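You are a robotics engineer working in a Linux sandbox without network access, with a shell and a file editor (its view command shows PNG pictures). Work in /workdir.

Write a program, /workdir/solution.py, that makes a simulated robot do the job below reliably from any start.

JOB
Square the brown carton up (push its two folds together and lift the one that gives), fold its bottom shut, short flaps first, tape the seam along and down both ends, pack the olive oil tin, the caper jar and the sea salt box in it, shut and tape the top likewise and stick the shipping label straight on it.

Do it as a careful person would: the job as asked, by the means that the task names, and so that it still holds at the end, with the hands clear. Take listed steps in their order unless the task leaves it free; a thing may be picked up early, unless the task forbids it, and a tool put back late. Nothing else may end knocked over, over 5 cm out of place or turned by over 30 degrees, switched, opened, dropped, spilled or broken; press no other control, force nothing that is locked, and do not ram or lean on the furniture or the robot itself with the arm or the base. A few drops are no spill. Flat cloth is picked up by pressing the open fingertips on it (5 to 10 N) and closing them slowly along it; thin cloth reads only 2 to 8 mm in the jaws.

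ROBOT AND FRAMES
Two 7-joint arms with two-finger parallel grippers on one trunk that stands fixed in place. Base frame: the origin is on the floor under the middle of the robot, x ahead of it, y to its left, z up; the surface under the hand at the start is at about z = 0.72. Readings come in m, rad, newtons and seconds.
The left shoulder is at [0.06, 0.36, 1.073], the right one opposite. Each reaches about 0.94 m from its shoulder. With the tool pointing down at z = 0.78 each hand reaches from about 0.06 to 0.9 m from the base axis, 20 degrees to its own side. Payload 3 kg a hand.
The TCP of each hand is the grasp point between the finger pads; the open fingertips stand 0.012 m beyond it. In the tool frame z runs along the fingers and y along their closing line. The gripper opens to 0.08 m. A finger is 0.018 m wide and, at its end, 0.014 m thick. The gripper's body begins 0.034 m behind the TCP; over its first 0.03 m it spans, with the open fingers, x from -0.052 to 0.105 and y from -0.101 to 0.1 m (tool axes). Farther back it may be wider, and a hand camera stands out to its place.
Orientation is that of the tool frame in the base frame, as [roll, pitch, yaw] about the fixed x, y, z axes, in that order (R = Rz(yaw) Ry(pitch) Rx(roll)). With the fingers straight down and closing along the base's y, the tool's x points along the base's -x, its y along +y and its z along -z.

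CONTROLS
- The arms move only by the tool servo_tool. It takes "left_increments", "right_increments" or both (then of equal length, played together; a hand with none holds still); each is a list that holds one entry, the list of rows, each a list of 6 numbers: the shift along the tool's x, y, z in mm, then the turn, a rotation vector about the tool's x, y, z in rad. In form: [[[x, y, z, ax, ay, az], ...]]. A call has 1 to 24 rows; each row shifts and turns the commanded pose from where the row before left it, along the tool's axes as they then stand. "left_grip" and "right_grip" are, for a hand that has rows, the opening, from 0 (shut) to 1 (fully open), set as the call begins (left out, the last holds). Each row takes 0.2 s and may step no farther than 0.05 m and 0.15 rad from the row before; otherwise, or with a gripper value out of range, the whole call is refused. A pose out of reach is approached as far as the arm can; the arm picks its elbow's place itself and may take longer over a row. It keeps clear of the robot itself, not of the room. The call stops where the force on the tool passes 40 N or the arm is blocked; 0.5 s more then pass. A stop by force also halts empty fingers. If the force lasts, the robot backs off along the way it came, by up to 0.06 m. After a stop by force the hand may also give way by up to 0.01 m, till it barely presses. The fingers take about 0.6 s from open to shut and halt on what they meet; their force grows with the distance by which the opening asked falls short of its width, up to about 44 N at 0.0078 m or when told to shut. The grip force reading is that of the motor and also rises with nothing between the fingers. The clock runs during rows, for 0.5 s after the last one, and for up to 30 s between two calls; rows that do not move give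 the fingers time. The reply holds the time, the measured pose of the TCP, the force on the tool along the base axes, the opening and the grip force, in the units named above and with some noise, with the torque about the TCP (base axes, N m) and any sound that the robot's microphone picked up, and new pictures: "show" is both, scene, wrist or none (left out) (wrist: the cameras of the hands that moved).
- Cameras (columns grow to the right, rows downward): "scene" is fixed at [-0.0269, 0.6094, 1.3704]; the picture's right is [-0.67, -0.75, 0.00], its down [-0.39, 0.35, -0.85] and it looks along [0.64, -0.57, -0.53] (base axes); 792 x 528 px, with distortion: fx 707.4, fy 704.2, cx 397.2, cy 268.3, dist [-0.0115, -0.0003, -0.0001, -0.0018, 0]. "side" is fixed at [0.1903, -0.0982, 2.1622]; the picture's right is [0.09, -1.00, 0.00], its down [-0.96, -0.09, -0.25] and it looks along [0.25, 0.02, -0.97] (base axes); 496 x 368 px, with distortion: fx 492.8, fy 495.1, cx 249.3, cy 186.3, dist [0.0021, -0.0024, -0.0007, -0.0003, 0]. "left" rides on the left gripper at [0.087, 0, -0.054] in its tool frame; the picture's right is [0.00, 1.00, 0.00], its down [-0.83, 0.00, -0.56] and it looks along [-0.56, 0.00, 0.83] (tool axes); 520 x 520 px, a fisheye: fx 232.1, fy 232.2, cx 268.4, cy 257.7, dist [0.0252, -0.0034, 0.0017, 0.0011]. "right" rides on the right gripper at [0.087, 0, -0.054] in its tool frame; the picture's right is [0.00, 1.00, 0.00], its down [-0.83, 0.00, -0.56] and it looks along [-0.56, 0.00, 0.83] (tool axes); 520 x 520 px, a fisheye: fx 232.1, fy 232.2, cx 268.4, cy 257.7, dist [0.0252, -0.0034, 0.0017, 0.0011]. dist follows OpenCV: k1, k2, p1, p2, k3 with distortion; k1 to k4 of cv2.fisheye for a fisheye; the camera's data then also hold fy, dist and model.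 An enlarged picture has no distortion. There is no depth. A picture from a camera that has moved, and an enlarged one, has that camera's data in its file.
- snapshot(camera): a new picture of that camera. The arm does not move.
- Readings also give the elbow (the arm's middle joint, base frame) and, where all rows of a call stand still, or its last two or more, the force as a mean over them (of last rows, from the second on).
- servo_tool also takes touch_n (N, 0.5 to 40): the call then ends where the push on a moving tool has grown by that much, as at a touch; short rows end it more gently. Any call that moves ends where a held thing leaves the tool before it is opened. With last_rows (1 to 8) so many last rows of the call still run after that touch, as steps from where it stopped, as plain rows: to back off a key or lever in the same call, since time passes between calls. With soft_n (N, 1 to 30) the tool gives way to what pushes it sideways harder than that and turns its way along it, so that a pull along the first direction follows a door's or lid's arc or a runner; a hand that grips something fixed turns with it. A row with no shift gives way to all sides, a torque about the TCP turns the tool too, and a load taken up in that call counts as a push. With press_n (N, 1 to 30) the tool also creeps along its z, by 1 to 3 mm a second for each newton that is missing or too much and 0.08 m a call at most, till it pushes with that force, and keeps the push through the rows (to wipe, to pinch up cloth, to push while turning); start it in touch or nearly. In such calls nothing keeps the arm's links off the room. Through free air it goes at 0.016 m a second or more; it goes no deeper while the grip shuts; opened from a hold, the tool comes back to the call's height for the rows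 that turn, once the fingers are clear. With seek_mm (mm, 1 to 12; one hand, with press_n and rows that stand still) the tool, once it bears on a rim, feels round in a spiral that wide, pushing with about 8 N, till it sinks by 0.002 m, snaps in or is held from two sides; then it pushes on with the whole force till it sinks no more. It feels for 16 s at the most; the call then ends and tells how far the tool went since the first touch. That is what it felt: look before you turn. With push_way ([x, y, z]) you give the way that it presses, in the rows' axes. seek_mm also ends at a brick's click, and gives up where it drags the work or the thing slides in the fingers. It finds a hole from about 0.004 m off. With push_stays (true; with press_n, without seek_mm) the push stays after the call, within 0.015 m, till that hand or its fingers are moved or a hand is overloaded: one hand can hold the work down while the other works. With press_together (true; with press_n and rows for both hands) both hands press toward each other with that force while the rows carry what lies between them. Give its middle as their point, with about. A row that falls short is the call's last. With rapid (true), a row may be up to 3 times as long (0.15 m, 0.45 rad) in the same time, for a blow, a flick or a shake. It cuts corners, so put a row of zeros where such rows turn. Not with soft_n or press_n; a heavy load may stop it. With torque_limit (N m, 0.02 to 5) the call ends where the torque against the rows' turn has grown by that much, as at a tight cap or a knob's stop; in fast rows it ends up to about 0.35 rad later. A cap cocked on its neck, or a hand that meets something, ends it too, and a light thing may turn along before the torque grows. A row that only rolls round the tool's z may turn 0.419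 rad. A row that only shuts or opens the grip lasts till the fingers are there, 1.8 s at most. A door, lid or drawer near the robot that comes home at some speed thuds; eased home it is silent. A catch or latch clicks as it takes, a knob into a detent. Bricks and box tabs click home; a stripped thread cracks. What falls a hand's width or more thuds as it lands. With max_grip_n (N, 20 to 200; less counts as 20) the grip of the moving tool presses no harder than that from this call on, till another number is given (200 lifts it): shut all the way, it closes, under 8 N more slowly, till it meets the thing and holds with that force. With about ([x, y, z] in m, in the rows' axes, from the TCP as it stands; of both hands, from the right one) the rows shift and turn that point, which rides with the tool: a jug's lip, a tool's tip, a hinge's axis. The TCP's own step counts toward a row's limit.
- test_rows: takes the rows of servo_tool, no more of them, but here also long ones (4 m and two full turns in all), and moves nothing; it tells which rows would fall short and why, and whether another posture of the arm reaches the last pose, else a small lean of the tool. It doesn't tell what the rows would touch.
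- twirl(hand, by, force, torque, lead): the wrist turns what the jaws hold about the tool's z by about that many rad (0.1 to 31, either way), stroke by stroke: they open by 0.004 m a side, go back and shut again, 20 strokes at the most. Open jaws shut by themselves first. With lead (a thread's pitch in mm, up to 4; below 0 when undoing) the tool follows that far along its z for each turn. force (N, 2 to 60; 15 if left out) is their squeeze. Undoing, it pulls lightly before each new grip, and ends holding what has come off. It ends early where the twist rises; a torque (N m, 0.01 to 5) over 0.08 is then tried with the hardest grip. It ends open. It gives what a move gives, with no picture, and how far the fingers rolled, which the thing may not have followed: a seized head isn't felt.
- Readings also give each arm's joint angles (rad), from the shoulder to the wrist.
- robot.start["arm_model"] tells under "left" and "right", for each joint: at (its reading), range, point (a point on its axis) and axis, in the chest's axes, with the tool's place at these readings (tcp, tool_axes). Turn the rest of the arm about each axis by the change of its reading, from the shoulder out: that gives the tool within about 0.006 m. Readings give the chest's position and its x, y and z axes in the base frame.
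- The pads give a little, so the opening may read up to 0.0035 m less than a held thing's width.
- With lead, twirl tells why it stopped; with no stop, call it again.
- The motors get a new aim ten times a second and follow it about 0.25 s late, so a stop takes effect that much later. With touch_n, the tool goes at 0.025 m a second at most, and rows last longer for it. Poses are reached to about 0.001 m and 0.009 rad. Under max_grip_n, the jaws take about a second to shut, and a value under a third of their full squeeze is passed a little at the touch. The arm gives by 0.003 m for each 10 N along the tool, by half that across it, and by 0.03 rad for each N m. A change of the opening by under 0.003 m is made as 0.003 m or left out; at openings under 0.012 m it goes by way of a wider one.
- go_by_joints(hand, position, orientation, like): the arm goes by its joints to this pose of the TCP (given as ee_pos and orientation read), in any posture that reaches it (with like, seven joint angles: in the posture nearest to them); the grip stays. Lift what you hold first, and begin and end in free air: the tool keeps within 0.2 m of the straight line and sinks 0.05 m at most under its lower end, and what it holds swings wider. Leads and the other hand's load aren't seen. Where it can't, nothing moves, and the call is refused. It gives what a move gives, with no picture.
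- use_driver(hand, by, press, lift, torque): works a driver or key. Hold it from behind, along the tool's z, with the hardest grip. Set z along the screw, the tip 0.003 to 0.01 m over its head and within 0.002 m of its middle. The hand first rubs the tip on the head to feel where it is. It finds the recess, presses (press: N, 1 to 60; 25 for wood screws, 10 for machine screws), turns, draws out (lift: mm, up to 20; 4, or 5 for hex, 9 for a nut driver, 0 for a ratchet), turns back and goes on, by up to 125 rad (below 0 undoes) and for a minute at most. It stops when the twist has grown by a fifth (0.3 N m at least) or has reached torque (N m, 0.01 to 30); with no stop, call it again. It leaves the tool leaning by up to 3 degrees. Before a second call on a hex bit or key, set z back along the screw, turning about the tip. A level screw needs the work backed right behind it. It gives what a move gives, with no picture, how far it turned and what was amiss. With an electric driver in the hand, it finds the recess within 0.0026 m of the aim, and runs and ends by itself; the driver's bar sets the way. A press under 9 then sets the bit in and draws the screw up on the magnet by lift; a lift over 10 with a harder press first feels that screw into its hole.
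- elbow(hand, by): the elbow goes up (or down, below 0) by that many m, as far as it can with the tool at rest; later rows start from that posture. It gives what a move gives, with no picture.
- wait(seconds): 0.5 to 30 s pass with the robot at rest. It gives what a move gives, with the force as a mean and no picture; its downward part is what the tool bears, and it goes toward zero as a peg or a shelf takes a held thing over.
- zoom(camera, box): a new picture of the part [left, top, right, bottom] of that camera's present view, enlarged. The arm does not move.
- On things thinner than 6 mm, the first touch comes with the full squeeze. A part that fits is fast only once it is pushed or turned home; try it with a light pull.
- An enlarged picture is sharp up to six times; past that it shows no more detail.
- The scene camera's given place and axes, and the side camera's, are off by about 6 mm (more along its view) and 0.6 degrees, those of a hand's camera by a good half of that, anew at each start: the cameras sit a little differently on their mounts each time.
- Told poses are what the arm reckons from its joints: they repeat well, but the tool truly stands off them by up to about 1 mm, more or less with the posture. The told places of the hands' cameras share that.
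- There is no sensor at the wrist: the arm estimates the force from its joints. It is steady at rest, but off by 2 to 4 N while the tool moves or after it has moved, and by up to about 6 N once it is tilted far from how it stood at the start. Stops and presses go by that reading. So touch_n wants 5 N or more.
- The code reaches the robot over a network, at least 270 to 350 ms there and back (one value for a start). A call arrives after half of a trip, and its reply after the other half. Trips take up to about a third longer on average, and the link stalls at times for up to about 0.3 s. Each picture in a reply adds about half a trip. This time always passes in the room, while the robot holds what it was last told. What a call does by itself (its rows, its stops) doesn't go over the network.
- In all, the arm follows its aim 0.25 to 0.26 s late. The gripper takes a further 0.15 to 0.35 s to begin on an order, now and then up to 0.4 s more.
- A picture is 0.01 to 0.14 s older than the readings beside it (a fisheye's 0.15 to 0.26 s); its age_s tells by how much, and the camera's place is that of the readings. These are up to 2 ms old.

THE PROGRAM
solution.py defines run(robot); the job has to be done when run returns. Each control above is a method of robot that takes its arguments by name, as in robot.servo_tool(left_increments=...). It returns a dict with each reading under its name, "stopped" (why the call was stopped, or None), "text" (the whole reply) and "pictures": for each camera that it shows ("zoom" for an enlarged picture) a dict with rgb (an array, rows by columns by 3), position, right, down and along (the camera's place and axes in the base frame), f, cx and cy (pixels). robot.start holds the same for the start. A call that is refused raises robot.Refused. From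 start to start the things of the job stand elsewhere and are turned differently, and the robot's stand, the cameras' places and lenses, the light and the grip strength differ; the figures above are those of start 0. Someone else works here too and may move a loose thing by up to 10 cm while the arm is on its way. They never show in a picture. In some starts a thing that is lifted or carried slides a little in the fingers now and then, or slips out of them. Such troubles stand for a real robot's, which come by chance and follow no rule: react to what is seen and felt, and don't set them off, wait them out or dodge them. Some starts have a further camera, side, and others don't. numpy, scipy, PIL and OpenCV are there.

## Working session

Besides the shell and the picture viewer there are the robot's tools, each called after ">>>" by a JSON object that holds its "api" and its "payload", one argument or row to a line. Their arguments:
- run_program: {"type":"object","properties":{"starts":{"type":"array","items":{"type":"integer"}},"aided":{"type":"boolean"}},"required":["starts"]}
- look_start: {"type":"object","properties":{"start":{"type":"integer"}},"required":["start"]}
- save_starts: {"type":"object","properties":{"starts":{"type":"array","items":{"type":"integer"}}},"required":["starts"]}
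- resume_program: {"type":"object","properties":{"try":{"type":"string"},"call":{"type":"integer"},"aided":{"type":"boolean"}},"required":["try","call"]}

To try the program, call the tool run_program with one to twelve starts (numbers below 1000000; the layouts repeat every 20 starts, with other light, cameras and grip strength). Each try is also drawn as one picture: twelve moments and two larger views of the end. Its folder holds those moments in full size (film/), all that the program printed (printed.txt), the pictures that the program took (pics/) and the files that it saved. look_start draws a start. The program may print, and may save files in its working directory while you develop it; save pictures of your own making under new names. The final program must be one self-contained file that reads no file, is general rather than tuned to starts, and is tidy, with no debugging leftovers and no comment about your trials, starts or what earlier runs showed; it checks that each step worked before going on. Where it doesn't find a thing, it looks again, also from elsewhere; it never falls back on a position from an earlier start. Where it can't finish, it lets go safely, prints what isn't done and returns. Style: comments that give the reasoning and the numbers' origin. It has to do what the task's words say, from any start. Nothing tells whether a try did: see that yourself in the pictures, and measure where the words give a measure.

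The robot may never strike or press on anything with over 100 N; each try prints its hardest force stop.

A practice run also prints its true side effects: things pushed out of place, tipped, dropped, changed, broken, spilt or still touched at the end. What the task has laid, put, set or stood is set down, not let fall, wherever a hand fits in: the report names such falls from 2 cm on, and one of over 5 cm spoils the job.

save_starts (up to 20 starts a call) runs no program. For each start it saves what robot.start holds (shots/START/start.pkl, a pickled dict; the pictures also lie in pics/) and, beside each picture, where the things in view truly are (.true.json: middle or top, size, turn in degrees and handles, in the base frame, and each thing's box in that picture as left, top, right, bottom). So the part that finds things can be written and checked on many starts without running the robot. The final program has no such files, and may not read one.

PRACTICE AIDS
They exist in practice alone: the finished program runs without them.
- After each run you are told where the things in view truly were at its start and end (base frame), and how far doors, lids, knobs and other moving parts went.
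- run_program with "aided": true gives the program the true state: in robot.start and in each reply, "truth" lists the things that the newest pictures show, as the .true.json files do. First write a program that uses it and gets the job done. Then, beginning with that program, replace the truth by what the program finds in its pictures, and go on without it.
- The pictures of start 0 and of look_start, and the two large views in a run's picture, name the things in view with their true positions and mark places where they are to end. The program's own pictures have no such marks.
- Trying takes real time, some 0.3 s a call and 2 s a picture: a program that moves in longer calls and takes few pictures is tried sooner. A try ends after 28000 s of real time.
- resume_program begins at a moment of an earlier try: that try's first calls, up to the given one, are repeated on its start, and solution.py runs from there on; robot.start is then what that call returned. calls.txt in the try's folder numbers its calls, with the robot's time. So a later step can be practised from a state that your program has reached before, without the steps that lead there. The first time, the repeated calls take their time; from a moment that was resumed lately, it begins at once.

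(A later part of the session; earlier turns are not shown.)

>>> {"api": "run_program", "payload": {
  "starts": [0,1,2,3,4,5,6,7],
  "aided": true
}}

```text
start 0: the program ran to its end; ended at 257 s after 108 calls; force stops 0; side effects: order left bottom is still touched; order back bottom is still touched; order right bottom is still touched; picture: runs/066_start0/film.png
truly, at the start (base frame, m): brown carton middle [0.5, -0.024, 0.722], turned -61.0 degrees; olive oil tin middle [0.42, 0.186, 0.74], turned -87.0 degrees; brown carton inside top [0.461, -0.046, 0.793], turned -61.0 degrees; caper jar middle [0.762, 0.175, 0.753], turned -163.0 degrees; sea salt box middle [0.631, 0.162, 0.74], turned 100.0 degrees; shipping label middle [0.782, 0.058, 0.795], turned -89.0 degrees; blue lid middle [0.598, 0.365, 0.732], turned -90.0 degrees; green lid middle [0.513, 0.365, 0.732], turned -90.0 degrees; salt pot middle [0.598, 0.44, 0.743], turned -90.0 degrees; oil cruet middle [0.683, 0.44, 0.767], turned -90.0 degrees; oregano pot middle [0.513, 0.44, 0.743], turned -90.0 degrees; yellow stopper middle [0.683, 0.365, 0.733], turned -90.0 degrees; red tape gun middle [0.555, -0.354, 0.749], turned 11.0 degrees; black lid middle [0.428, 0.365, 0.732], turned -90.0 degrees; pepper pot middle [0.428, 0.44, 0.743], turned -90.0 degrees; brown carton back wall middle [0.568, -0.146, 0.731], turned to 178.0 degrees (shut 90.0, open 0.0)
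truly, at the end (base frame, m): brown carton middle [0.449, -0.123, 0.841], turned -142.0 degrees; olive oil tin middle [0.533, 0.252, 0.74], turned -23.0 degrees; brown carton inside top [0.493, -0.179, 0.886], turned -142.0 degrees; caper jar middle [0.762, 0.175, 0.753], turned -163.0 degrees; sea salt box middle [0.631, 0.162, 0.74], turned 100.0 degrees; shipping label middle [0.782, 0.058, 0.795], turned -89.0 degrees; brown carton back bottom flap middle [0.519, -0.223, 0.921], turned to 36.8 degrees (shut 90.0, open 0.0); brown carton front bottom flap middle [0.449, -0.123, 0.928], turned to 0.1 degrees (shut 90.0, open 0.0); brown carton left bottom flap middle [0.546, -0.136, 0.886], turned to 94.0 degrees (shut 90.0, open 0.0); brown carton back wall middle [0.532, -0.24, 0.841], turned to 92.8 degrees (shut 90.0, open 0.0); brown carton left wall middle [0.575, -0.116, 0.841], turned to 87.2 degrees (shut 90.0, open 0.0); brown carton front top flap middle [0.449, -0.123, 0.755], turned to 1.3 degrees (shut 90.0, open 0.0); brown carton back top flap middle [0.532, -0.24, 0.755], turned to -0.1 degrees (shut 90.0, open 0.0); brown carton left top flap middle [0.575, -0.116, 0.759], turned to 0.1 degrees (shut 90.0, open 0.0); red tape gun middle [0.555, -0.354, 0.749], turned 11.0 degrees; label feeder middle [0.808, 0.058, 0.757], turned -89.0 degrees
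truly, parts that move: brown carton back wall turns from 90 (shut) to 0 (open) degrees: 178 at the start, 81.1 to 178 on the way, 92.8 at the end; brown carton left wall turns from 90 (shut) to 0 (open) degrees: 2 at the start, 2 to 98.9 on the way, 87.2 at the end; brown carton left bottom flap turns from 90 (shut) to 0 (open) degrees: 0 at the start, 0 to 145.2 on the way, 94 at the end; brown carton left top flap turns from 90 (shut) to 0 (open) degrees: 0 at the start, 0 to 0.1 on the way, 0.1 at the end; brown carton front bottom flap turns from 90 (shut) to 0 (open) degrees: 0 at the start, 0 to 0.1 on the way, 0.1 at the end; brown carton front top flap turns from 90 (shut) to 0 (open) degrees: 0 at the start, 0 to 1.3 on the way, 1.3 at the end; brown carton back bottom flap turns from 90 (shut) to 0 (open) degrees: 0 at the start, -1.3 to 36.8 on the way, 36.8 at the end; brown carton back top flap turns from 90 (shut) to 0 (open) degrees: 0 at the start, -0.1 to 0.7 on the way, -0.1 at the end

start 1: the program ran to its end; ended at 250 s after 108 calls; force stops 0; side effects: order left bottom is still touched; order back bottom is still touched; order right bottom is still touched; picture: runs/066_start1/film.png
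truly, at the start (base frame, m): brown carton middle [0.524, -0.131, 0.722], turned -102.0 degrees; olive oil tin middle [0.454, 0.08, 0.74], turned -110.0 degrees; brown carton inside top [0.481, -0.121, 0.793], turned -102.0 degrees; caper jar middle [0.764, 0.087, 0.753], turned 89.0 degrees; sea salt box middle [0.608, 0.108, 0.74], turned -26.0 degrees; shipping label middle [0.711, -0.043, 0.795], turned -76.0 degrees; green lid middle [0.513, 0.265, 0.732], turned -90.0 degrees; blue lid middle [0.598, 0.265, 0.732], turned -90.0 degrees; black lid middle [0.428, 0.265, 0.732], turned -90.0 degrees; brown carton back wall middle [0.495, -0.267, 0.731], turned to 178.0 degrees (shut 90.0, open 0.0); brown carton right wall middle [0.488, -0.302, 0.724], turned to 2.0 degrees (shut 90.0, open 0.0); brown carton back top flap middle [0.58, -0.285, 0.731], turned to 0.0 degrees (shut 90.0, open 0.0); oregano pot middle [0.513, 0.34, 0.743], turned -90.0 degrees; yellow stopper middle [0.683, 0.265, 0.733], turned -90.0 degrees; brown carton right top flap middle [0.569, -0.319, 0.724], turned to -0.0 degrees (shut 90.0, open 0.0); brown carton back bottom flap middle [0.411, -0.25, 0.731], turned to 0.0 degrees (shut 90.0, open 0.0)
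truly, at the end (base frame, m): brown carton middle [0.441, -0.139, 0.841], turned -142.0 degrees; olive oil tin middle [0.372, 0.142, 0.74], turned -135.0 degrees; brown carton inside top [0.485, -0.196, 0.886], turned -142.0 degrees; caper jar middle [0.764, 0.087, 0.753], turned 89.0 degrees; sea salt box middle [0.608, 0.108, 0.74], turned -26.0 degrees; shipping label middle [0.711, -0.043, 0.795], turned -76.0 degrees; brown carton back bottom flap middle [0.511, -0.239, 0.92], turned to 37.6 degrees (shut 90.0, open 0.0); brown carton front bottom flap middle [0.441, -0.139, 0.928], turned to 0.1 degrees (shut 90.0, open 0.0); brown carton right bottom flap middle [0.428, -0.243, 0.885], turned to 95.4 degrees (shut 90.0, open 0.0); brown carton left bottom flap middle [0.538, -0.152, 0.886], turned to 94.3 degrees (shut 90.0, open 0.0); brown carton back wall middle [0.525, -0.256, 0.841], turned to 92.7 degrees (shut 90.0, open 0.0); brown carton right wall middle [0.399, -0.264, 0.841], turned to 87.3 degrees (shut 90.0, open 0.0); brown carton left wall middle [0.567, -0.132, 0.841], turned to 87.3 degrees (shut 90.0, open 0.0); brown carton front top flap middle [0.441, -0.14, 0.755], turned to 0.6 degrees (shut 90.0, open 0.0); brown carton back top flap middle [0.525, -0.256, 0.755], turned to 0.6 degrees (shut 90.0, open 0.0); brown carton left top flap middle [0.567, -0.132, 0.759], turned to 0.0 degrees (shut 90.0, open 0.0)
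truly, parts that move: brown carton back wall turns from 90 (shut) to 0 (open) degrees: 178 at the start, 81.5 to 178 on the way, 92.7 at the end; brown carton right wall turns from 90 (shut) to 0 (open) degrees: 2 at the start, 2 to 98.5 on the way, 87.3 at the end; brown carton back top flap turns from 90 (shut) to 0 (open) degrees: 0 at the start, 0 to 1.3 on the way, 0.6 at the end; brown carton right top flap turns from 90 (shut) to 0 (open) degrees: -0 at the start, -0 to -0 on the way, -0 at the end; brown carton back bottom flap turns from 90 (shut) to 0 (open) degrees: 0 at the start, -1.4 to 37.6 on the way, 37.6 at the end; brown carton left bottom flap turns from 90 (shut) to 0 (open) degrees: 0 at the start, 0 to 137.2 on the way, 94.3 at the end; brown carton front bottom flap turns from 90 (shut) to 0 (open) degrees: 0 at the start, -0.1 to 0.2 on the way, 0.1 at the end; brown carton left wall turns from 90 (shut) to 0 (open) degrees: 2 at the start, 2 to 98.5 on the way, 87.3 at the end

start 2: the program ran to its end; ended at 230 s after 102 calls; force stops 0; side effects: order left bottom is still touched; order back bottom is still touched; order right bottom is still touched; picture: runs/066_start2/film.png
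truly, at the start (base frame, m): brown carton middle [0.532, -0.028, 0.722], turned -72.0 degrees; olive oil tin middle [0.485, 0.247, 0.74], turned 9.0 degrees; brown carton inside top [0.49, -0.042, 0.793], turned -72.0 degrees; caper jar middle [0.587, 0.157, 0.753], turned -26.0 degrees; sea salt box middle [0.831, 0.198, 0.74], turned 160.0 degrees; shipping label middle [0.747, 0.074, 0.795], turned -87.0 degrees; brown carton back wall middle [0.575, -0.161, 0.731], turned to 178.0 degrees (shut 90.0, open 0.0); brown carton back top flap middle [0.657, -0.135, 0.731], turned to 0.0 degrees (shut 90.0, open 0.0); brown carton right wall middle [0.586, -0.195, 0.724], turned to 2.0 degrees (shut 90.0, open 0.0); brown carton right top flap middle [0.664, -0.17, 0.724], turned to -0.0 degrees (shut 90.0, open 0.0); brown carton back bottom flap middle [0.493, -0.188, 0.731], turned to 0.0 degrees (shut 90.0, open 0.0); brown carton right bottom flap middle [0.507, -0.22, 0.724], turned to -0.0 degrees (shut 90.0, open 0.0); brown carton front top flap middle [0.614, -0.002, 0.722], turned to 0.0 degrees (shut 90.0, open 0.0); brown carton left wall middle [0.521, 0.005, 0.728], turned to 2.0 degrees (shut 90.0, open 0.0); brown carton left top flap middle [0.6, 0.031, 0.728], turned to 0.0 degrees (shut 90.0, open 0.0); brown carton front bottom flap middle [0.45, -0.054, 0.722], turned to 0.0 degrees (shut 90.0, open 0.0)
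truly, at the end (base frame, m): brown carton middle [0.457, -0.171, 0.841], turned -145.0 degrees; olive oil tin middle [0.485, 0.247, 0.74], turned 9.0 degrees; caper jar middle [0.587, 0.157, 0.753], turned -26.0 degrees; sea salt box middle [0.831, 0.198, 0.74], turned 160.0 degrees; shipping label middle [0.747, 0.074, 0.795], turned -87.0 degrees; brown carton back bottom flap middle [0.522, -0.275, 0.921], turned to 37.3 degrees (shut 90.0, open 0.0); brown carton front bottom flap middle [0.457, -0.171, 0.928], turned to -0.2 degrees (shut 90.0, open 0.0); brown carton left bottom flap middle [0.553, -0.19, 0.885], turned to 95.4 degrees (shut 90.0, open 0.0); brown carton right bottom flap middle [0.438, -0.274, 0.885], turned to 94.7 degrees (shut 90.0, open 0.0); brown carton back wall middle [0.534, -0.293, 0.841], turned to 92.7 degrees (shut 90.0, open 0.0); brown carton left wall middle [0.583, -0.171, 0.841], turned to 87.3 degrees (shut 90.0, open 0.0); brown carton right wall middle [0.408, -0.293, 0.841], turned to 87.3 degrees (shut 90.0, open 0.0); brown carton front top flap middle [0.458, -0.172, 0.755], turned to 1.4 degrees (shut 90.0, open 0.0); brown carton back top flap middle [0.534, -0.293, 0.755], turned to 0.1 degrees (shut 90.0, open 0.0); brown carton left top flap middle [0.583, -0.171, 0.759], turned to 0.0 degrees (shut 90.0, open 0.0); brown carton right top flap middle [0.408, -0.293, 0.759], turned to -0.0 degrees (shut 90.0, open 0.0)
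truly, parts that move: brown carton back wall turns from 90 (shut) to 0 (open) degrees: 178 at the start, 81.6 to 178 on the way, 92.7 at the end; brown carton back top flap turns from 90 (shut) to 0 (open) degrees: 0 at the start, -0.1 to 0.8 on the way, 0.1 at the end; brown carton right wall turns from 90 (shut) to 0 (open) degrees: 2 at the start, 2 to 98.4 on the way, 87.3 at the end; brown carton right top flap turns from 90 (shut) to 0 (open) degrees: -0 at the start, -0 to -0 on the way, -0 at the end; brown carton back bottom flap turns from 90 (shut) to 0 (open) degrees: 0 at the start, -1.4 to 37.3 on the way, 37.3 at the end; brown carton right bottom flap turns from 90 (shut) to 0 (open) degrees: -0 at the start, -0 to 138.8 on the way, 94.7 at the end; brown carton front top flap turns from 90 (shut) to 0 (open) degrees: 0 at the start, 0 to 1.4 on the way, 1.4 at the end; brown carton left wall turns from 90 (shut) to 0 (open) degrees: 2 at the start, 2 to 98.4 on the way, 87.3 at the end

start 3: the program ran to its end; ended at 168 s after 106 calls; force stops 0; side effects: none; picture: runs/066_start3/film.png
truly, at the start (base frame, m): brown carton middle [0.481, -0.206, 0.722], turned -63.0 degrees; olive oil tin middle [0.469, 0.108, 0.74], turned 25.0 degrees; brown carton inside top [0.442, -0.226, 0.793], turned -63.0 degrees; caper jar middle [0.479, -0.016, 0.753], turned 133.0 degrees; sea salt box middle [0.794, 0.011, 0.74], turned -42.0 degrees; shipping label middle [0.729, -0.117, 0.795], turned -98.0 degrees; brown carton back bottom flap middle [0.468, -0.37, 0.731], turned to 0.0 degrees (shut 90.0, open 0.0); brown carton back wall middle [0.545, -0.33, 0.731], turned to 178.0 degrees (shut 90.0, open 0.0); brown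 carton front bottom flap middle [0.405, -0.245, 0.722], turned to 0.0 degrees (shut 90.0, open 0.0); brown carton left bottom flap middle [0.392, -0.212, 0.728], turned to 0.0 degrees (shut 90.0, open 0.0); brown carton left wall middle [0.465, -0.174, 0.728], turned to 2.0 degrees (shut 90.0, open 0.0); brown carton back top flap middle [0.622, -0.291, 0.731], turned to 0.0 degrees (shut 90.0, open 0.0); yellow stopper middle [0.683, 0.215, 0.733], turned -90.0 degrees; oil cruet middle [0.683, 0.29, 0.767], turned -90.0 degrees; brown carton front top flap middle [0.558, -0.166, 0.722], turned to 0.0 degrees (shut 90.0, open 0.0); blue lid middle [0.598, 0.215, 0.732], turned -90.0 degrees
truly, at the end (base frame, m): brown carton middle [0.416, -0.285, 0.722], turned -87.0 degrees; olive oil tin middle [0.469, 0.108, 0.74], turned 25.0 degrees; brown carton inside top [0.372, -0.288, 0.793], turned -87.0 degrees; caper jar middle [0.479, -0.016, 0.753], turned 133.0 degrees; sea salt box middle [0.794, 0.011, 0.74], turned -42.0 degrees; shipping label middle [0.729, -0.117, 0.795], turned -98.0 degrees; brown carton back bottom flap middle [0.335, -0.367, 0.842], turned to 0.0 degrees (shut 90.0, open 0.0); brown carton back wall middle [0.421, -0.362, 0.842], turned to 123.7 degrees (shut 90.0, open 0.0); brown carton left bottom flap middle [0.33, -0.222, 0.783], turned to 0.2 degrees (shut 90.0, open 0.0); brown carton back top flap middle [0.507, -0.357, 0.842], turned to 0.0 degrees (shut 90.0, open 0.0); brown carton left wall middle [0.412, -0.217, 0.783], turned to 56.3 degrees (shut 90.0, open 0.0); brown carton right bottom flap middle [0.343, -0.435, 0.781], turned to -0.0 degrees (shut 90.0, open 0.0); brown carton right wall middle [0.425, -0.43,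 0.781], turned to 56.3 degrees (shut 90.0, open 0.0); brown carton front bottom flap middle [0.33, -0.29, 0.722], turned to 0.1 degrees (shut 90.0, open 0.0); brown carton left top flap middle [0.495, -0.212, 0.783], turned to 0.0 degrees (shut 90.0, open 0.0); brown carton right top flap middle [0.508, -0.425, 0.781], turned to -0.0 degrees (shut 90.0, open 0.0)
truly, parts that move: brown carton back bottom flap turns from 90 (shut) to 0 (open) degrees: 0 at the start, 0 to 0 on the way, 0 at the end; brown carton back wall turns from 90 (shut) to 0 (open) degrees: 178 at the start, 81 to 178 on the way, 123.7 at the end; brown carton front bottom flap turns from 90 (shut) to 0 (open) degrees: 0 at the start, 0 to 0.1 on the way, 0.1 at the end; brown carton left bottom flap turns from 90 (shut) to 0 (open) degrees: 0 at the start, 0 to 0.3 on the way, 0.2 at the end; brown carton left wall turns from 90 (shut) to 0 (open) degrees: 2 at the start, 2 to 99 on the way, 56.3 at the end; brown carton back top flap turns from 90 (shut) to 0 (open) degrees: 0 at the start, 0 to 0 on the way, 0 at the end; brown carton front top flap turns from 90 (shut) to 0 (open) degrees: 0 at the start, 0 to 0 on the way, 0 at the end; brown carton left top flap turns from 90 (shut) to 0 (open) degrees: 0 at the start, 0 to 0 on the way, 0 at the end

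start 4: the program ran to its end; ended at 165 s after 91 calls; force stops 0; side effects: none; picture: runs/066_start4/film.png
truly, at the start (base frame, m): brown carton middle [0.552, -0.034, 0.722], turned -95.0 degrees; olive oil tin middle [0.421, 0.143, 0.74], turned -178.0 degrees; brown carton inside top [0.508, -0.03, 0.793], turned -95.0 degrees; caper jar middle [0.358, 0.236, 0.753], turned 135.0 degrees; sea salt box middle [0.583, 0.157, 0.74], turned -43.0 degrees; shipping label middle [0.704, 0.076, 0.795], turned -69.0 degrees; green lid middle [0.463, 0.365, 0.732], turned -90.0 degrees; blue lid middle [0.548, 0.365, 0.732], turned -90.0 degrees; black lid middle [0.378, 0.365, 0.732], turned -90.0 degrees; yellow stopper middle [0.633, 0.365, 0.733], turned -90.0 degrees; oregano pot middle [0.463, 0.44, 0.743], turned -90.0 degrees; salt pot middle [0.548, 0.44, 0.743], turned -90.0 degrees; brown carton back top flap middle [0.626, -0.181, 0.731], turned to 0.0 degrees (shut 90.0, open 0.0); oil cruet middle [0.633, 0.44, 0.767], turned -90.0 degrees; brown carton back wall middle [0.54, -0.173, 0.731], turned to 178.0 degrees (shut 90.0, open 0.0); pepper pot middle [0.378, 0.44, 0.743], turned -90.0 degrees
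truly, at the end (base frame, m): olive oil tin middle [0.421, 0.143, 0.74], turned -178.0 degrees; brown carton inside top [0.426, -0.071, 0.793], turned -119.0 degrees; caper jar middle [0.358, 0.236, 0.753], turned 135.0 degrees; sea salt box middle [0.583, 0.157, 0.74], turned -43.0 degrees; shipping label middle [0.704, 0.076, 0.795], turned -69.0 degrees; brown carton left wall middle [0.482, -0.062, 0.728], turned to 2.0 degrees (shut 90.0, open 0.0); brown carton right wall middle [0.38, -0.246, 0.724], turned to 2.0 degrees (shut 90.0, open 0.0); brown carton left bottom flap middle [0.41, -0.022, 0.728], turned to 0.0 degrees (shut 90.0, open 0.0); brown carton back wall middle [0.398, -0.215, 0.731], turned to 178.0 degrees (shut 90.0, open 0.0); brown carton left top flap middle [0.554, -0.102, 0.728], turned to 0.1 degrees (shut 90.0, open 0.0); brown carton right top flap middle [0.453, -0.286, 0.724], turned to -0.0 degrees (shut 90.0, open 0.0); brown carton back top flap middle [0.473, -0.257, 0.731], turned to 0.0 degrees (shut 90.0, open 0.0); brown carton right bottom flap middle [0.308, -0.206, 0.724], turned to -0.0 degrees (shut 90.0, open 0.0); brown carton back bottom flap middle [0.322, -0.174, 0.731], turned to 0.0 degrees (shut 90.0, open 0.0); brown carton front bottom flap middle [0.389, -0.051, 0.722], turned to 0.1 degrees (shut 90.0, open 0.0); brown carton front top flap middle [0.541, -0.135, 0.722], turned to 0.0 degrees (shut 90.0, open 0.0)
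truly, parts that move: brown carton back top flap turns from 90 (shut) to 0 (open) degrees: 0 at the start, 0 to 0 on the way, 0 at the end; brown carton back wall turns from 90 (shut) to 0 (open) degrees: 178 at the start, 178 to 178 on the way, 178 at the end; brown carton left bottom flap turns from 90 (shut) to 0 (open) degrees: 0 at the start, 0 to 0 on the way, 0 at the end; brown carton front bottom flap turns from 90 (shut) to 0 (open) degrees: 0 at the start, 0 to 0.1 on the way, 0.1 at the end; brown carton left wall turns from 90 (shut) to 0 (open) degrees: 2 at the start, 2 to 2 on the way, 2 at the end; brown carton back bottom flap turns from 90 (shut) to 0 (open) degrees: 0 at the start, 0 to 0 on the way, 0 at the end; brown carton left top flap turns from 90 (shut) to 0 (open) degrees: 0 at the start, 0 to 0.1 on the way, 0.1 at the end; brown carton front top flap turns from 90 (shut) to 0 (open) degrees: 0 at the start, 0 to 0 on the way, 0 at the end

start 5: the program ran to its end; ended at 204 s after 90 calls; force stops 0; side effects: order left bottom is still touched; order back bottom is still touched; order right bottom is still touched; picture: runs/066_start5/film.png
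truly, at the start (base frame, m): brown carton middle [0.518, -0.125, 0.722], turned -90.0 degrees; olive oil tin middle [0.422, 0.16, 0.74], turned -38.0 degrees; brown carton inside top [0.473, -0.125, 0.793], turned -90.0 degrees; caper jar middle [0.596, 0.136, 0.753], turned -19.0 degrees; sea salt box middle [0.755, 0.088, 0.74], turned -99.0 degrees; shipping label middle [0.743, -0.045, 0.795], turned -90.0 degrees; brown carton back top flap middle [0.604, -0.265, 0.731], turned to 0.0 degrees (shut 90.0, open 0.0); brown carton back wall middle [0.518, -0.265, 0.731], turned to 178.0 degrees (shut 90.0, open 0.0); brown carton front top flap middle [0.604, -0.125, 0.722], turned to 0.0 degrees (shut 90.0, open 0.0); green lid middle [0.513, 0.265, 0.732], turned -90.0 degrees; brown carton right top flap middle [0.6, -0.3, 0.724], turned to -0.0 degrees (shut 90.0, open 0.0); brown carton left top flap middle [0.6, -0.09, 0.728], turned to 0.0 degrees (shut 90.0, open 0.0); blue lid middle [0.598, 0.265, 0.732], turned -90.0 degrees; brown carton right wall middle [0.518, -0.3, 0.724], turned to 2.0 degrees (shut 90.0, open 0.0); brown carton left wall middle [0.518, -0.09, 0.728], turned to 2.0 degrees (shut 90.0, open 0.0); black lid middle [0.428, 0.265, 0.732], turned -90.0 degrees
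truly, at the end (base frame, m): brown carton middle [0.436, -0.145, 0.841], turned -141.0 degrees; olive oil tin middle [0.422, 0.16, 0.74], turned -38.0 degrees; brown carton inside top [0.481, -0.201, 0.886], turned -141.0 degrees; caper jar middle [0.596, 0.136, 0.753], turned -19.0 degrees; sea salt box middle [0.755, 0.088, 0.74], turned -99.0 degrees; shipping label middle [0.743, -0.045, 0.795], turned -90.0 degrees; brown carton back bottom flap middle [0.508, -0.243, 0.92], turned to 37.6 degrees (shut 90.0, open 0.0); brown carton front bottom flap middle [0.436, -0.145, 0.928], turned to -0.3 degrees (shut 90.0, open 0.0); brown carton left bottom flap middle [0.533, -0.156, 0.886], turned to 94.2 degrees (shut 90.0, open 0.0); brown carton back wall middle [0.521, -0.26, 0.841], turned to 92.8 degrees (shut 90.0, open 0.0); brown carton left wall middle [0.562, -0.135, 0.841], turned to 87.2 degrees (shut 90.0, open 0.0); brown carton front top flap middle [0.436, -0.145, 0.755], turned to 1.0 degrees (shut 90.0, open 0.0); brown carton back top flap middle [0.521, -0.26, 0.755], turned to 0.5 degrees (shut 90.0, open 0.0); brown carton left top flap middle [0.562, -0.135, 0.759], turned to 0.0 degrees (shut 90.0, open 0.0); red tape gun middle [0.552, -0.476, 0.749], turned 10.0 degrees; label feeder middle [0.769, -0.045, 0.757], turned -90.0 degrees
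truly, parts that move: brown carton back top flap turns from 90 (shut) to 0 (open) degrees: 0 at the start, 0 to 0.9 on the way, 0.5 at the end; brown carton back wall turns from 90 (shut) to 0 (open) degrees: 178 at the start, 81 to 178 on the way, 92.8 at the end; brown carton front top flap turns from 90 (shut) to 0 (open) degrees: 0 at the start, 0 to 1 on the way, 1 at the end; brown carton right top flap turns from 90 (shut) to 0 (open) degrees: -0 at the start, -0 to -0 on the way, -0 at the end; brown carton left top flap turns from 90 (shut) to 0 (open) degrees: 0 at the start, 0 to 0 on the way, 0 at the end; brown carton right wall turns from 90 (shut) to 0 (open) degrees: 2 at the start, 2 to 99 on the way, 87.2 at the end; brown carton left wall turns from 90 (shut) to 0 (open) degrees: 2 at the start, 2 to 99 on the way, 87.2 at the end; brown carton left bottom flap turns from 90 (shut) to 0 (open) degrees: 0 at the start, 0 to 142.6 on the way, 94.2 at the end

start 6: the program ran to its end; ended at 290 s after 121 calls; force stops 0; side effects: order left bottom is still touched; order back bottom is still touched; order right bottom is still touched; picture: runs/066_start6/film.png
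truly, at the start (base frame, m): brown carton middle [0.476, -0.036, 0.722], turned -91.0 degrees; olive oil tin middle [0.474, 0.214, 0.74], turned -140.0 degrees; brown carton inside top [0.431, -0.035, 0.793], turned -91.0 degrees; caper jar middle [0.593, 0.118, 0.753], turned 103.0 degrees; sea salt box middle [0.72, 0.187, 0.74], turned 168.0 degrees; shipping label middle [0.716, -0.039, 0.795], turned -111.0 degrees; brown carton back top flap middle [0.561, -0.177, 0.731], turned to 0.0 degrees (shut 90.0, open 0.0); brown carton right top flap middle [0.556, -0.212, 0.724], turned to -0.0 degrees (shut 90.0, open 0.0); red tape gun middle [0.54, -0.366, 0.749], turned 9.0 degrees; green lid middle [0.513, 0.365, 0.732], turned -90.0 degrees; brown carton back wall middle [0.474, -0.176, 0.731], turned to 178.0 degrees (shut 90.0, open 0.0); blue lid middle [0.598, 0.365, 0.732], turned -90.0 degrees; label feeder middle [0.74, -0.048, 0.757], turned -111.0 degrees; black lid middle [0.428, 0.365, 0.732], turned -90.0 degrees; oregano pot middle [0.513, 0.44, 0.743], turned -90.0 degrees; brown carton right wall middle [0.474, -0.211, 0.724], turned to 2.0 degrees (shut 90.0, open 0.0)
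truly, at the end (base frame, m): brown carton middle [0.433, -0.143, 0.841], turned -141.0 degrees; olive oil tin middle [0.474, 0.214, 0.74], turned -140.0 degrees; brown carton inside top [0.478, -0.199, 0.886], turned -141.0 degrees; caper jar middle [0.591, 0.185, 0.753], turned 103.0 degrees; sea salt box middle [0.72, 0.187, 0.74], turned 168.0 degrees; shipping label middle [0.716, -0.039, 0.795], turned -111.0 degrees; brown carton back bottom flap middle [0.505, -0.242, 0.921], turned to 37.1 degrees (shut 90.0, open 0.0); brown carton front bottom flap middle [0.433, -0.143, 0.928], turned to -0.3 degrees (shut 90.0, open 0.0); brown carton left bottom flap middle [0.531, -0.155, 0.885], turned to 95.1 degrees (shut 90.0, open 0.0); brown carton right bottom flap middle [0.421, -0.247, 0.885], turned to 94.8 degrees (shut 90.0, open 0.0); brown carton back wall middle [0.519, -0.259, 0.841], turned to 92.6 degrees (shut 90.0, open 0.0); brown carton left wall middle [0.559, -0.134, 0.841], turned to 87.4 degrees (shut 90.0, open 0.0); brown carton right wall middle [0.393, -0.268, 0.841], turned to 87.4 degrees (shut 90.0, open 0.0); brown carton front top flap middle [0.434, -0.144, 0.755], turned to 1.3 degrees (shut 90.0, open 0.0); brown carton back top flap middle [0.519, -0.259, 0.755], turned to -0.0 degrees (shut 90.0, open 0.0); brown carton left top flap middle [0.559, -0.134, 0.759], turned to 0.0 degrees (shut 90.0, open 0.0)
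truly, parts that move: brown carton back top flap turns from 90 (shut) to 0 (open) degrees: 0 at the start, 0 to 0.6 on the way, -0 at the end; brown carton right top flap turns from 90 (shut) to 0 (open) degrees: -0 at the start, -0 to -0 on the way, -0 at the end; brown carton back wall turns from 90 (shut) to 0 (open) degrees: 178 at the start, 81.3 to 178 on the way, 92.6 at the end; brown carton right wall turns from 90 (shut) to 0 (open) degrees: 2 at the start, 2 to 98.7 on the way, 87.4 at the end; brown carton left bottom flap turns from 90 (shut) to 0 (open) degrees: 0 at the start, 0 to 141.1 on the way, 95.1 at the end; brown carton front bottom flap turns from 90 (shut) to 0 (open) degrees: 0 at the start, -0.3 to 0 on the way, -0.3 at the end; brown carton left wall turns from 90 (shut) to 0 (open) degrees: 2 at the start, 2 to 98.7 on the way, 87.4 at the end; brown carton left top flap turns from 90 (shut) to 0 (open) degrees: 0 at the start, 0 to 0 on the way, 0 at the end

start 7: the program ran to its end; ended at 219 s after 91 calls; force stops 0; side effects: order left bottom is still touched; order back bottom is still touched; order right bottom is still touched; picture: runs/066_start7/film.png
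truly, at the start (base frame, m): brown carton middle [0.423, -0.159, 0.722], turned -95.0 degrees; olive oil tin middle [0.4, 0.052, 0.74], turned -157.0 degrees; brown carton inside top [0.378, -0.156, 0.793], turned -95.0 degrees; caper jar middle [0.593, -0.019, 0.753], turned -117.0 degrees; sea salt box middle [0.637, 0.078, 0.74], turned -107.0 degrees; shipping label middle [0.715, -0.052, 0.795], turned -113.0 degrees; red tape gun middle [0.491, -0.521, 0.749], turned 9.0 degrees; brown carton right top flap middle [0.491, -0.34, 0.724], turned to -0.0 degrees (shut 90.0, open 0.0); brown carton back top flap middle [0.498, -0.306, 0.731], turned to 0.0 degrees (shut 90.0, open 0.0); brown carton right wall middle [0.409, -0.334, 0.724], turned to 2.0 degrees (shut 90.0, open 0.0); brown carton back wall middle [0.412, -0.299, 0.731], turned to 178.0 degrees (shut 90.0, open 0.0); blue lid middle [0.548, 0.215, 0.732], turned -90.0 degrees; oil cruet middle [0.633, 0.29, 0.767], turned -90.0 degrees; salt pot middle [0.548, 0.29, 0.743], turned -90.0 degrees; green lid middle [0.463, 0.215, 0.732], turned -90.0 degrees; yellow stopper middle [0.633, 0.215, 0.733], turned -90.0 degrees
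truly, at the end (base frame, m): brown carton middle [0.434, -0.144, 0.841], turned -141.0 degrees; olive oil tin middle [0.4, 0.052, 0.74], turned -157.0 degrees; brown carton inside top [0.479, -0.2, 0.886], turned -141.0 degrees; caper jar middle [0.593, -0.019, 0.753], turned -117.0 degrees; sea salt box middle [0.637, 0.078, 0.74], turned -107.0 degrees; shipping label middle [0.715, -0.052, 0.795], turned -113.0 degrees; brown carton back bottom flap middle [0.505, -0.243, 0.92], turned to 38.0 degrees (shut 90.0, open 0.0); brown carton front bottom flap middle [0.434, -0.144, 0.928], turned to -0.3 degrees (shut 90.0, open 0.0); brown carton left bottom flap middle [0.531, -0.156, 0.885], turned to 94.6 degrees (shut 90.0, open 0.0); brown carton right bottom flap middle [0.422, -0.248, 0.885], turned to 94.5 degrees (shut 90.0, open 0.0); brown carton back wall middle [0.519, -0.26, 0.841], turned to 92.7 degrees (shut 90.0, open 0.0); brown carton left wall middle [0.56, -0.135, 0.841], turned to 87.3 degrees (shut 90.0, open 0.0); brown carton right wall middle [0.393, -0.269, 0.841], turned to 87.3 degrees (shut 90.0, open 0.0); brown carton front top flap middle [0.434, -0.145, 0.755], turned to 1.3 degrees (shut 90.0, open 0.0); brown carton back top flap middle [0.519, -0.26, 0.755], turned to 0.5 degrees (shut 90.0, open 0.0); brown carton left top flap middle [0.56, -0.135, 0.759], turned to 0.0 degrees (shut 90.0, open 0.0)
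truly, parts that move: brown carton right top flap turns from 90 (shut) to 0 (open) degrees: -0 at the start, -0 to -0 on the way, 0 at the end; brown carton back top flap turns from 90 (shut) to 0 (open) degrees: 0 at the start, 0 to 1 on the way, 0.5 at the end; brown carton right wall turns from 90 (shut) to 0 (open) degrees: 2 at the start, 2 to 99 on the way, 87.3 at the end; brown carton back wall turns from 90 (shut) to 0 (open) degrees: 178 at the start, 81 to 178 on the way, 92.7 at the end; brown carton left bottom flap turns from 90 (shut) to 0 (open) degrees: 0 at the start, 0 to 140.3 on the way, 94.6 at the end; brown carton front bottom flap turns from 90 (shut) to 0 (open) degrees: 0 at the start, -0.3 to 0 on the way, -0.3 at the end; brown carton left wall turns from 90 (shut) to 0 (open) degrees: 2 at the start, 2 to 99 on the way, 87.3 at the end; brown carton back bottom flap turns from 90 (shut) to 0 (open) degrees: 0 at the start, -1.3 to 38 on the way, 38 at the end
```

```bash
cd /workdir; for k in 0 3 4; do echo == $k; cut -c1-190 runs/066_start$k/log.txt; done; for k in 1 2 5 6 7; do tail -3 runs/066_start$k/log.txt | cut -c1-200; done
```

```text
== 0
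[0] finding the things #1 t1
  find_gun gun (473,-386,11.3) e(0.1,1.6,0.3)
  find_label bel (781,56,0.8) e(-1.1,-1.9,-0.2)
  find_good tin (420,189,-86.5) e(2.5,0.4,0.5)
  find_good jar (760,174,0.0) e(1.7,0.0,0.0)
  find_good box (630,160,-79.9) e(-1.6,0.8,0.1)
  plan_bottom (487,-188,37.8)  0.0s
  plan_top (466,-144,42.0)  0.4s
  plan_short_flaps (467,-188,80.0)  0.0s
  plan_clamping (487,-158,0.0)  0.0s
  cal e(-0.6,-0.0,-0.1)max1.1 dyaw0.1  ['(1.6,-0.2,-0.1,-1.6,3.9,2.1)', '(-0.3,0.1,-2.4,-0.7,-1.9,-1.4)'] (499,-24,29.1)
[1] squaring the carton #8 t12
  plan_squaring (484,36,29.1) ['olive oil tin'] 7.1s
  find_good tin (420,190,-87.1) e(1.5,0.2,-0.1)
  plan_pick (180, 0, 0)  0.0s
  plan_parking (530,254,-23.1)  6.8s
  refit v015l (421,190,-86.9) e(2.0,1.0,0.1)
  plan_sliding (0.025, 0, 0)  0.1s
  #28 moved olive oil tin (420,186,740)->(533,252,740) yaw-23.0 tilt0
  hover (0.4,-0.4) -0.0 a0.93
  #38 see (485,30,29.2) d(1,-6) (2) a0.93 e(-0.6,0.3,-0.3)max1.4 dyaw0.2 
  plan_squaring (485,30,29.2)  0.3s
  hover (-0.1,-0.2) 0.1 a0.94
  #44 FORCE left (-14,22,8)
  #55 see (518,-29,28.9) d(-1,3) (56) a0.88 e(-0.5,-0.0,-0.2)max1.1 dyaw-0.1 lw=56
[2] turning its bottom up #55 t132
  plan_short_flaps (467,-188,80.0)  0.0s
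  hover (2.3,0.8) 0.2 a0.77
  #73 see (463,-193,80.0) d(-4,-5) (28,1,1,1,1) a0.70 e(-0.9,-0.1,0.0)max1.1 dyaw0.0 lw=62
[3] folding the short bottom flaps #73 t174
  hover (1.0,0.4) -0.3 a0.77
  #86 see (462,-193,76.3) d(-1,0) (3,85,1,77,-1) a0.71 e(-0.5,-0.4,0.0)max1.0 dyaw0.3 lbf=86 lw=87 rbf=76
[4] moving it to where it is taped #86 t208
  plan_bottom (487,-188,37.8)  0.0s
  hover (0.1,1.4) -0.1 a0.62
  #98 see (487,-187,38.2) d(1,1) (3,86,-3,76,1) a0.84 e(-0.3,-0.4,0.0)max0.8 dyaw0.2 lbf=86 lw=87 rbf=76
[5] shutting and taping the bottom #98 t236
  hover (0.2,-0.4) -0.1 a0.74
FAILED #105 TypeError("can't multiply sequence by non-int of type 'numpy.bool'")
run:2110 do:1339 shut_and_tape:1925 fold_long:1818 
== 3
[0] finding the things #1 t1
  find_gun gun (521,-541,12.1) e(0.3,3.7,0.1)
  find_label bel (725,-116,-7.7) e(-4.3,0.8,0.3)
  find_good tin (461,109,24.9) e(-0.8,4.6,-0.1)
  find_good jar (477,-15,45.0) e(2.6,0.9,0.0)
  find_good box (790,14,-34.4) e(-5.1,-0.8,7.6)
  plan_bottom (482,-202,38.0)  0.0s
  plan_top (499,-329,27.8)  2.7s
  plan_short_flaps (482,-202,80.0)  0.0s
  plan_clamping (482,-252,0.0)  0.0s
  cal e(-1.3,1.9,-0.1)max2.8 dyaw0.1  ['(0.9,1.5,-0.8,-6.4,6.2,-5.1)', '(3.0,-2.0,-2.7,1.6,2.4,1.1)'] (480,-204,27.1)
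[1] squaring the carton #8 t11
  plan_squaring (405,-219,3.1)  5.4s
  plan_sliding (0.025, 0, 45)  0.1s
  hover (1.5,-2.1) -0.2 a0.91
  #20 see (412,-218,3.7) d(8,1) (1) a0.93 e(-1.1,1.4,-0.9)max2.5 dyaw-0.3 
  plan_squaring (412,-218,3.7)  4.7s
  hover (0.8,-0.2) -0.5 a0.90
  #26 FORCE left (-5,29,8)
  #26 FORCE right (1,-28,-0)
  #37 see (415,-283,3.5) d(-2,5) (56) a0.84 e(-1.1,1.7,-0.3)max2.5 dyaw0.5 lw=56
[2] turning its bottom up #37 t89
  plan_short_flaps (482,-202,80.0)  0.0s
  #40 test_ left hand would fall short: row 1, 2, 3, 4, 5, 6, 7, 8, 9 (row 1: the arm would meet the other arm; short by 0.054 m and 0.401 rad; another posture of the arm reaches the last po
  #41 test_ left hand would fall short: row 1, 2, 3, 4, 5, 6, 7 (row 1: the arm would meet the other arm; short by 0.025 m and 0.227 rad; another posture of the arm reaches the last pose)
  #42 test_ left hand would fall short: row 1, 2, 3, 4, 5, 6, 7, 8, 9 (row 1: the arm would meet the other arm; short by 0.059 m and 0.419 rad; another posture of the arm reaches the last po
  #43 test_ left hand would fall short: row 17, 18, 19, 20, 21 (row 17: joint 5, 6 at its end (1 is at the shoulder); short by 0.005 m and 0.035 rad; another posture of the arm reaches the l
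turning its bottom up: the arm cannot turn the carton from where it is
  TROUBLE1 #43 upend:1672 tip_over:1650 
  #50 see (415,-282,3.5) d(0,16) (55) a0.83 e(-0.9,2.2,-0.8)max3.6 dyaw0.5 lw=56
  #50 see (415,-282,3.5) d(0,16) (55) a0.82 e(-0.9,2.1,-0.7)max3.4 dyaw0.5 lw=56
  #50 see (415,-282,3.5) d(0,1) (55) a0.83 e(-0.9,2.1,-0.7)max3.4 dyaw0.5 lw=56
  #50 see (415,-282,3.5) d(15,16) (55) a0.83 e(-0.9,2.0,-0.6)max3.2 dyaw0.5 lw=56
  #50 see (421,-370,-57.7) d(6,-12) (26,-1,2,-1,4) a0.18 e(5.9,-21.8,59.0)max129.8 dyaw29.3 lw=56
  #50 see (434,-389,5.2) d(19,-17) (1,79,1,80,-4) a0.23 e(13.3,-30.0,59.0)max124.1 dyaw2.2 lw=56
  #50 see (407,-359,90.9) d(-8,-16) (-3,78,50,85,50) a0.16 e(5.5,-7.7,59.0)max123.9 dyaw-2.1 lw=56
  #50 see (433,-363,4.8) d(18,-5) (-0,90,90,90,90) a0.22 e(11.2,-3.5,59.0)max119.6 dyaw1.8 lw=56
  #54 see (415,-283,3.4) d(-0,-1) (56) a0.83 e(-1.1,1.7,-0.4)max2.6 dyaw0.4 lw=56
  plan_short_flaps (482,-202,80.0)  0.0s
  #59 test_ left hand would fall short: row 1, 2, 3, 4, 5, 6, 7, 8, 9 (row 1: the arm would meet the other arm; short by 0.054 m and 0.401 rad; another posture of the arm reaches the last po
  #60 test_ left hand would fall short: row 1, 2, 3, 4, 5, 6, 7 (row 1: the arm would meet the other arm; short by 0.025 m and 0.227 rad; another posture of the arm reaches the last pose)
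  #61 test_ left hand would fall short: row 1, 2, 3, 4, 5, 6, 7, 8, 9 (row 1: the arm would meet the other arm; short by 0.059 m and 0.419 rad; another posture of the arm reaches the last po
  #62 test_ left hand would fall short: row 17, 18, 19, 20, 21 (row 17: joint 5, 6 at its end (1 is at the shoulder); short by 0.005 m and 0.035 rad; another posture of the arm reaches the l
turning its bottom up: the arm cannot turn the carton from where it is
  TROUBLE2 #62 upend:1672 tip_over:1650 
  #69 see (417,-281,3.4) d(-13,2) (3) a0.33 e(2.5,-18.0,-52.4)max123.2 dyaw0.4 lw=56
  #69 see (415,-282,3.5) d(30,1) (55) a0.84 e(-1.0,2.3,-0.7)max3.5 dyaw0.5 lw=56
  #69 see (415,-282,3.5) d(0,1) (55) a0.84 e(-1.0,2.2,-0.6)max3.4 dyaw0.5 lw=56
  #69 see (415,-282,3.4) d(15,16) (56) a0.84 e(-1.0,2.1,-0.5)max3.2 dyaw0.4 lw=56
  #69 see (421,-370,-58.3) d(5,-12) (26,-1,3,-0,3) a0.19 e(6.0,-21.5,59.0)max129.5 dyaw28.7 lw=56
  #69 see (434,-392,4.2) d(19,-19) (1,81,-1,86,1) a0.29 e(14.0,-32.6,59.0)max125.0 dyaw1.2 lw=56
  #69 see (406,-359,90.8) d(-9,-16) (-3,76,51,85,49) a0.16 e(5.5,-7.3,59.0)max124.0 dyaw-2.2 lw=56
  #69 see (433,-363,5.1) d(18,-5) (1,90,90,90,90) a0.21 e(11.6,-3.3,59.0)max119.7 dyaw2.1 lw=56
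  #73 see (415,-282,3.5) d(-0,0) (56) a0.84 e(-1.1,2.2,-0.5)max3.2 dyaw0.5 lw=56
  plan_short_flaps (482,-202,80.0)  0.0s
  #78 test_ left hand would fall short: row 1, 2, 3, 4, 5, 6, 7, 8, 9 (row 1: the arm would meet the other arm; short by 0.054 m and 0.401 rad; another posture of the arm reaches the last po
  #79 test_ left hand would fall short: row 1, 2, 3, 4, 5, 6, 7 (row 1: the arm would meet the other arm; short by 0.025 m and 0.227 rad; another posture of the arm reaches the last pose)
  #80 test_ left hand would fall short: row 1, 2, 3, 4, 5, 6, 7, 8, 9 (row 1: the arm would meet the other arm; short by 0.059 m and 0.419 rad; another posture of the arm reaches the last po
  #81 test_ left hand would fall short: row 17, 18, 19, 20, 21 (row 17: joint 5, 6 at its end (1 is at the shoulder); short by 0.004 m and 0.017 rad; another posture of the arm reaches the l
turning its bottom up: the arm cannot turn the carton from where it is
  TROUBLE3 #81 upend:1672 tip_over:1650 
  #88 see (415,-282,3.5) d(0,15) (55) a0.80 e(-1.0,2.2,-0.7)max3.5 dyaw0.5 lw=56
  #88 see (415,-282,3.5) d(0,15) (56) a0.81 e(-1.0,2.1,-0.6)max3.3 dyaw0.5 lw=56
  #88 see (415,-282,3.5) d(-0,-0) (56) a0.81 e(-1.0,2.1,-0.6)max3.2 dyaw0.5 lw=56
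  #88 see (415,-282,3.5) d(15,15) (56) a0.80 e(-1.0,2.0,-0.5)max3.0 dyaw0.5 lw=56
  #88 see (421,-369,-58.1) d(6,-12) (26,-1,4,-1,2) a0.18 e(6.5,-20.7,59.0)max129.5 dyaw28.9 lw=56
  #88 see (434,-389,5.1) d(19,-17) (2,78,1,87,-4) a0.25 e(13.3,-29.6,59.0)max124.0 dyaw2.1 lw=56
  #88 see (434,-378,11.5) d(19,-6) (7,77,61,86,45) a0.17 e(12.5,-18.9,59.0)max121.5 dyaw8.5 lw=56
  #88 see (433,-362,4.9) d(18,-6) (-0,90,90,90,90) a0.23 e(11.3,-3.1,59.0)max119.6 dyaw1.9 lw=56
  #92 see (415,-282,3.4) d(0,-1) (56) a0.83 e(-1.0,1.9,-0.4)max2.7 dyaw0.4 lw=56
  plan_short_flaps (482,-202,80.0)  0.0s
  #97 test_ left hand would fall short: row 1, 2, 3, 4, 5, 6, 7, 8, 9 (row 1: the arm would meet the other arm; short by 0.054 m and 0.401 rad; another posture of the arm reaches the last po
  #98 test_ left hand would fall short: row 1, 2, 3, 4, 5, 6, 7 (row 1: the arm would meet the other arm; short by 0.025 m and 0.227 rad; another posture of the arm reaches the last pose)
  #99 test_ left hand would fall short: row 1, 2, 3, 4, 5, 6, 7, 8, 9 (row 1: the arm would meet the other arm; short by 0.059 m and 0.419 rad; another posture of the arm reaches the last po
  #100 test_ left hand would fall short: row 17, 18, 19, 20, 21 (row 17: joint 5, 6 at its end (1 is at the shoulder); short by 0.005 m and 0.035 rad; another posture of the arm reaches the 
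turning its bottom up: the arm cannot turn the carton from where it is
  TROUBLE4 #100 upend:1672 tip_over:1650 
FAILED #103 Trouble('turning its bottom up failed 4 times')
run:2110 do:1343 
== 4
[0] finding the things #1 t1
  find_gun gun (511,-391,6.6) e(0.9,-0.7,0.6)
  find_label bel (705,76,21.1) e(0.5,-0.3,0.1)
  find_good tin (428,144,182.9) e(-1.5,-1.1,0.9)
  find_good jar (361,235,-45.0) e(-3.2,-1.7,0.0)
  find_good box (590,161,-44.2) e(2.9,7.5,-1.2)
  plan_bottom (482,-202,38.0)  0.0s
  plan_top (477,-191,39.1)  1.9s
  plan_short_flaps (482,-202,80.0)  0.0s
  plan_clamping (482,-162,0.0)  0.0s
  cal e(0.2,0.4,-0.1)max1.1 dyaw-0.3  ['(0.9,2.3,3.1,0.5,-3.0,3.1)', '(-0.9,1.5,4.2,-1.8,0.5,-2.3)'] (553,-33,-5.3)
[1] squaring the carton #8 t11
  plan_squaring (478,-33,-17.3)  14.0s
  plan_sliding (-0.025, 90, 0)  0.2s
  hover (0.4,0.1) -0.1 a0.89
  #20 see (479,-34,-16.6) d(1,-0) (2) a0.91 e(-0.1,0.2,-0.2)max1.0 
  plan_squaring (464,-94,-28.6)  4.1s
  plan_sliding (0, 0, 0)  0.0s
  hover (-0.2,1.1) 0.1 a0.69
  #32 see (465,-93,-29.1) d(2,1) (2) a0.87 e(-0.3,-0.0,-0.0)max1.1 
  plan_squaring (465,-93,-29.1)  0.1s
  #33 servo right hand out of reach, approached as far as the arm can: row 10 (row 10: the arm would meet the robot's body; short by 0.004 m and 0.017 rad)
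squaring the carton: a pose was out of reach
  TROUBLE1 #33 square:1611 hover:1443 go:336 move:325 
  #44 see (465,-93,-29.1) d(-0,-15) (2) a0.89 e(-0.2,0.2,-0.1)max1.0 
  #44 see (465,-93,-29.0) d(15,0) (2) a0.89 e(-0.2,0.2,0.0)max0.9 
  #44 see (465,-93,-29.1) d(0,15) (2) a0.89 e(-0.2,0.2,0.1)max0.8 
  #44 see (473,-99,-27.8) d(8,9) (38) a0.26 e(3.0,-19.9,23.2)max45.2 
  #44 see (428,-161,60.4) d(-8,-8) (26,19,10,-0,9) a0.10 e(-10.3,-17.3,113.3)max118.9 
  #44 see (456,-111,62.0) d(6,27) (12,82,15,79,-11) a0.10 e(19.2,32.2,113.3)max126.6 
  #44 see (451,-133,59.4) d(1,5) (-0,88,45,88,26) a0.04 e(13.4,10.3,113.3)max120.0 
  #44 see (459,-100,61.4) d(9,38) (3,90,90,90,90) a0.13 e(21.6,43.2,113.3)max131.1 
  #48 see (465,-93,-29.1) d(0,-0) (2) a0.86 e(-0.2,-0.1,-0.2)max1.1 
  plan_squaring (465,-93,-29.1)  0.1s
  #49 servo right hand out of reach, approached as far as the arm can: row 10 (row 10: the arm would meet the robot's body; short by 0.004 m and 0.017 rad)
squaring the carton: a pose was out of reach
  TROUBLE2 #49 square:1611 hover:1443 go:336 move:325 
  #60 see (465,-93,-29.1) d(-0,-15) (2) a0.90 e(-0.1,0.0,0.1)max0.8 
  #60 see (465,-93,-29.1) d(15,0) (2) a0.90 e(-0.1,0.0,0.2)max0.8 
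  #60 see (465,-93,-29.1) d(0,15) (2) a0.89 e(-0.1,0.1,0.3)max0.7 
  #60 see (474,-100,-28.1) d(9,8) (39) a0.28 e(3.5,-20.0,23.6)max45.9 
  #60 see (450,-130,59.8) d(14,8) (31,7,4,1,10) a0.15 e(11.3,13.8,113.3)max120.5 
  #60 see (446,-128,62.0) d(-4,10) (1,82,18,82,-10) a0.05 e(9.5,15.4,113.3)max120.5 
  #60 see (444,-123,62.5) d(-6,15) (-0,88,24,88,44) a0.06 e(8.0,20.2,113.3)max121.4 
  #60 see (459,-99,61.4) d(9,39) (2,90,90,90,90) a0.12 e(21.9,43.7,113.3)max131.3 
  #64 see (465,-93,-29.1) d(-0,-0) (2) a0.87 e(-0.2,-0.2,0.1)max0.9 
  plan_squaring (465,-93,-29.1)  0.1s
  #65 servo right hand out of reach, approached as far as the arm can: row 11 (row 11: the arm would meet the robot's body; short by 0.022 m and 0.105 rad)
squaring the carton: a pose was out of reach
  TROUBLE3 #65 square:1611 hover:1443 go:336 move:325 
  #76 see (465,-93,-29.0) d(-0,-15) (2) a0.92 e(-0.2,0.1,0.2)max0.9 
  #76 see (465,-93,-29.0) d(-0,-15) (2) a0.91 e(-0.2,0.1,0.3)max0.8 
  #76 see (465,-93,-29.1) d(-0,15) (2) a0.91 e(-0.1,0.1,0.4)max0.8 
  #76 see (473,-100,-28.0) d(8,8) (38) a0.27 e(3.1,-20.1,23.4)max45.5 
  #76 see (449,-130,59.9) d(14,8) (31,8,4,1,10) a0.15 e(11.3,14.1,113.3)max120.5 
  #76 see (456,-110,61.6) d(6,29) (13,83,15,78,-11) a0.12 e(19.0,33.6,113.3)max127.0 
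  #76 see (434,-169,-112.5) d(-2,-16) (5,87,53,88,46) a0.05 e(-0.1,-27.8,113.3)max122.2 
  #76 see (458,-100,61.7) d(8,38) (6,90,90,90,90) a0.12 e(20.9,42.6,113.3)max130.7 
  #80 see (465,-93,-29.1) d(0,-0) (2) a0.86 e(-0.1,0.1,-0.1)max1.0 
  plan_squaring (465,-93,-29.1)  0.1s
  #81 servo right hand out of reach, approached as far as the arm can: row 10 (row 10: the arm would meet the robot's body; short by 0.004 m and 0.017 rad)
squaring the carton: a pose was out of reach
  TROUBLE4 #81 square:1611 hover:1443 go:336 move:325 
FAILED #88 Trouble('squaring the carton failed 4 times')
run:2110 do:1343 
  hover (0.1,-0.9) 0.0 a0.77
FAILED #105 TypeError("can't multiply sequence by non-int of type 'numpy.bool'")
run:2110 do:1339 shut_and_tape:1925 fold_long:1818 
  hover (-0.1,0.3) -0.1 a0.74
FAILED #99 TypeError("can't multiply sequence by non-int of type 'numpy.bool'")
run:2110 do:1339 shut_and_tape:1925 fold_long:1818 
  hover (0.1,-0.4) -0.2 a0.79
FAILED #87 TypeError("can't multiply sequence by non-int of type 'numpy.bool'")
run:2110 do:1339 shut_and_tape:1925 fold_long:1818 
  hover (0.6,-0.6) -0.1 a0.73
FAILED #118 TypeError("can't multiply sequence by non-int of type 'numpy.bool'")
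run:2110 do:1339 shut_and_tape:1925 fold_long:1818 
  hover (0.2,-0.6) -0.3 a0.76
FAILED #88 TypeError("can't multiply sequence by non-int of type 'numpy.bool'")
run:2110 do:1339 shut_and_tape:1925 fold_long:1818 
```

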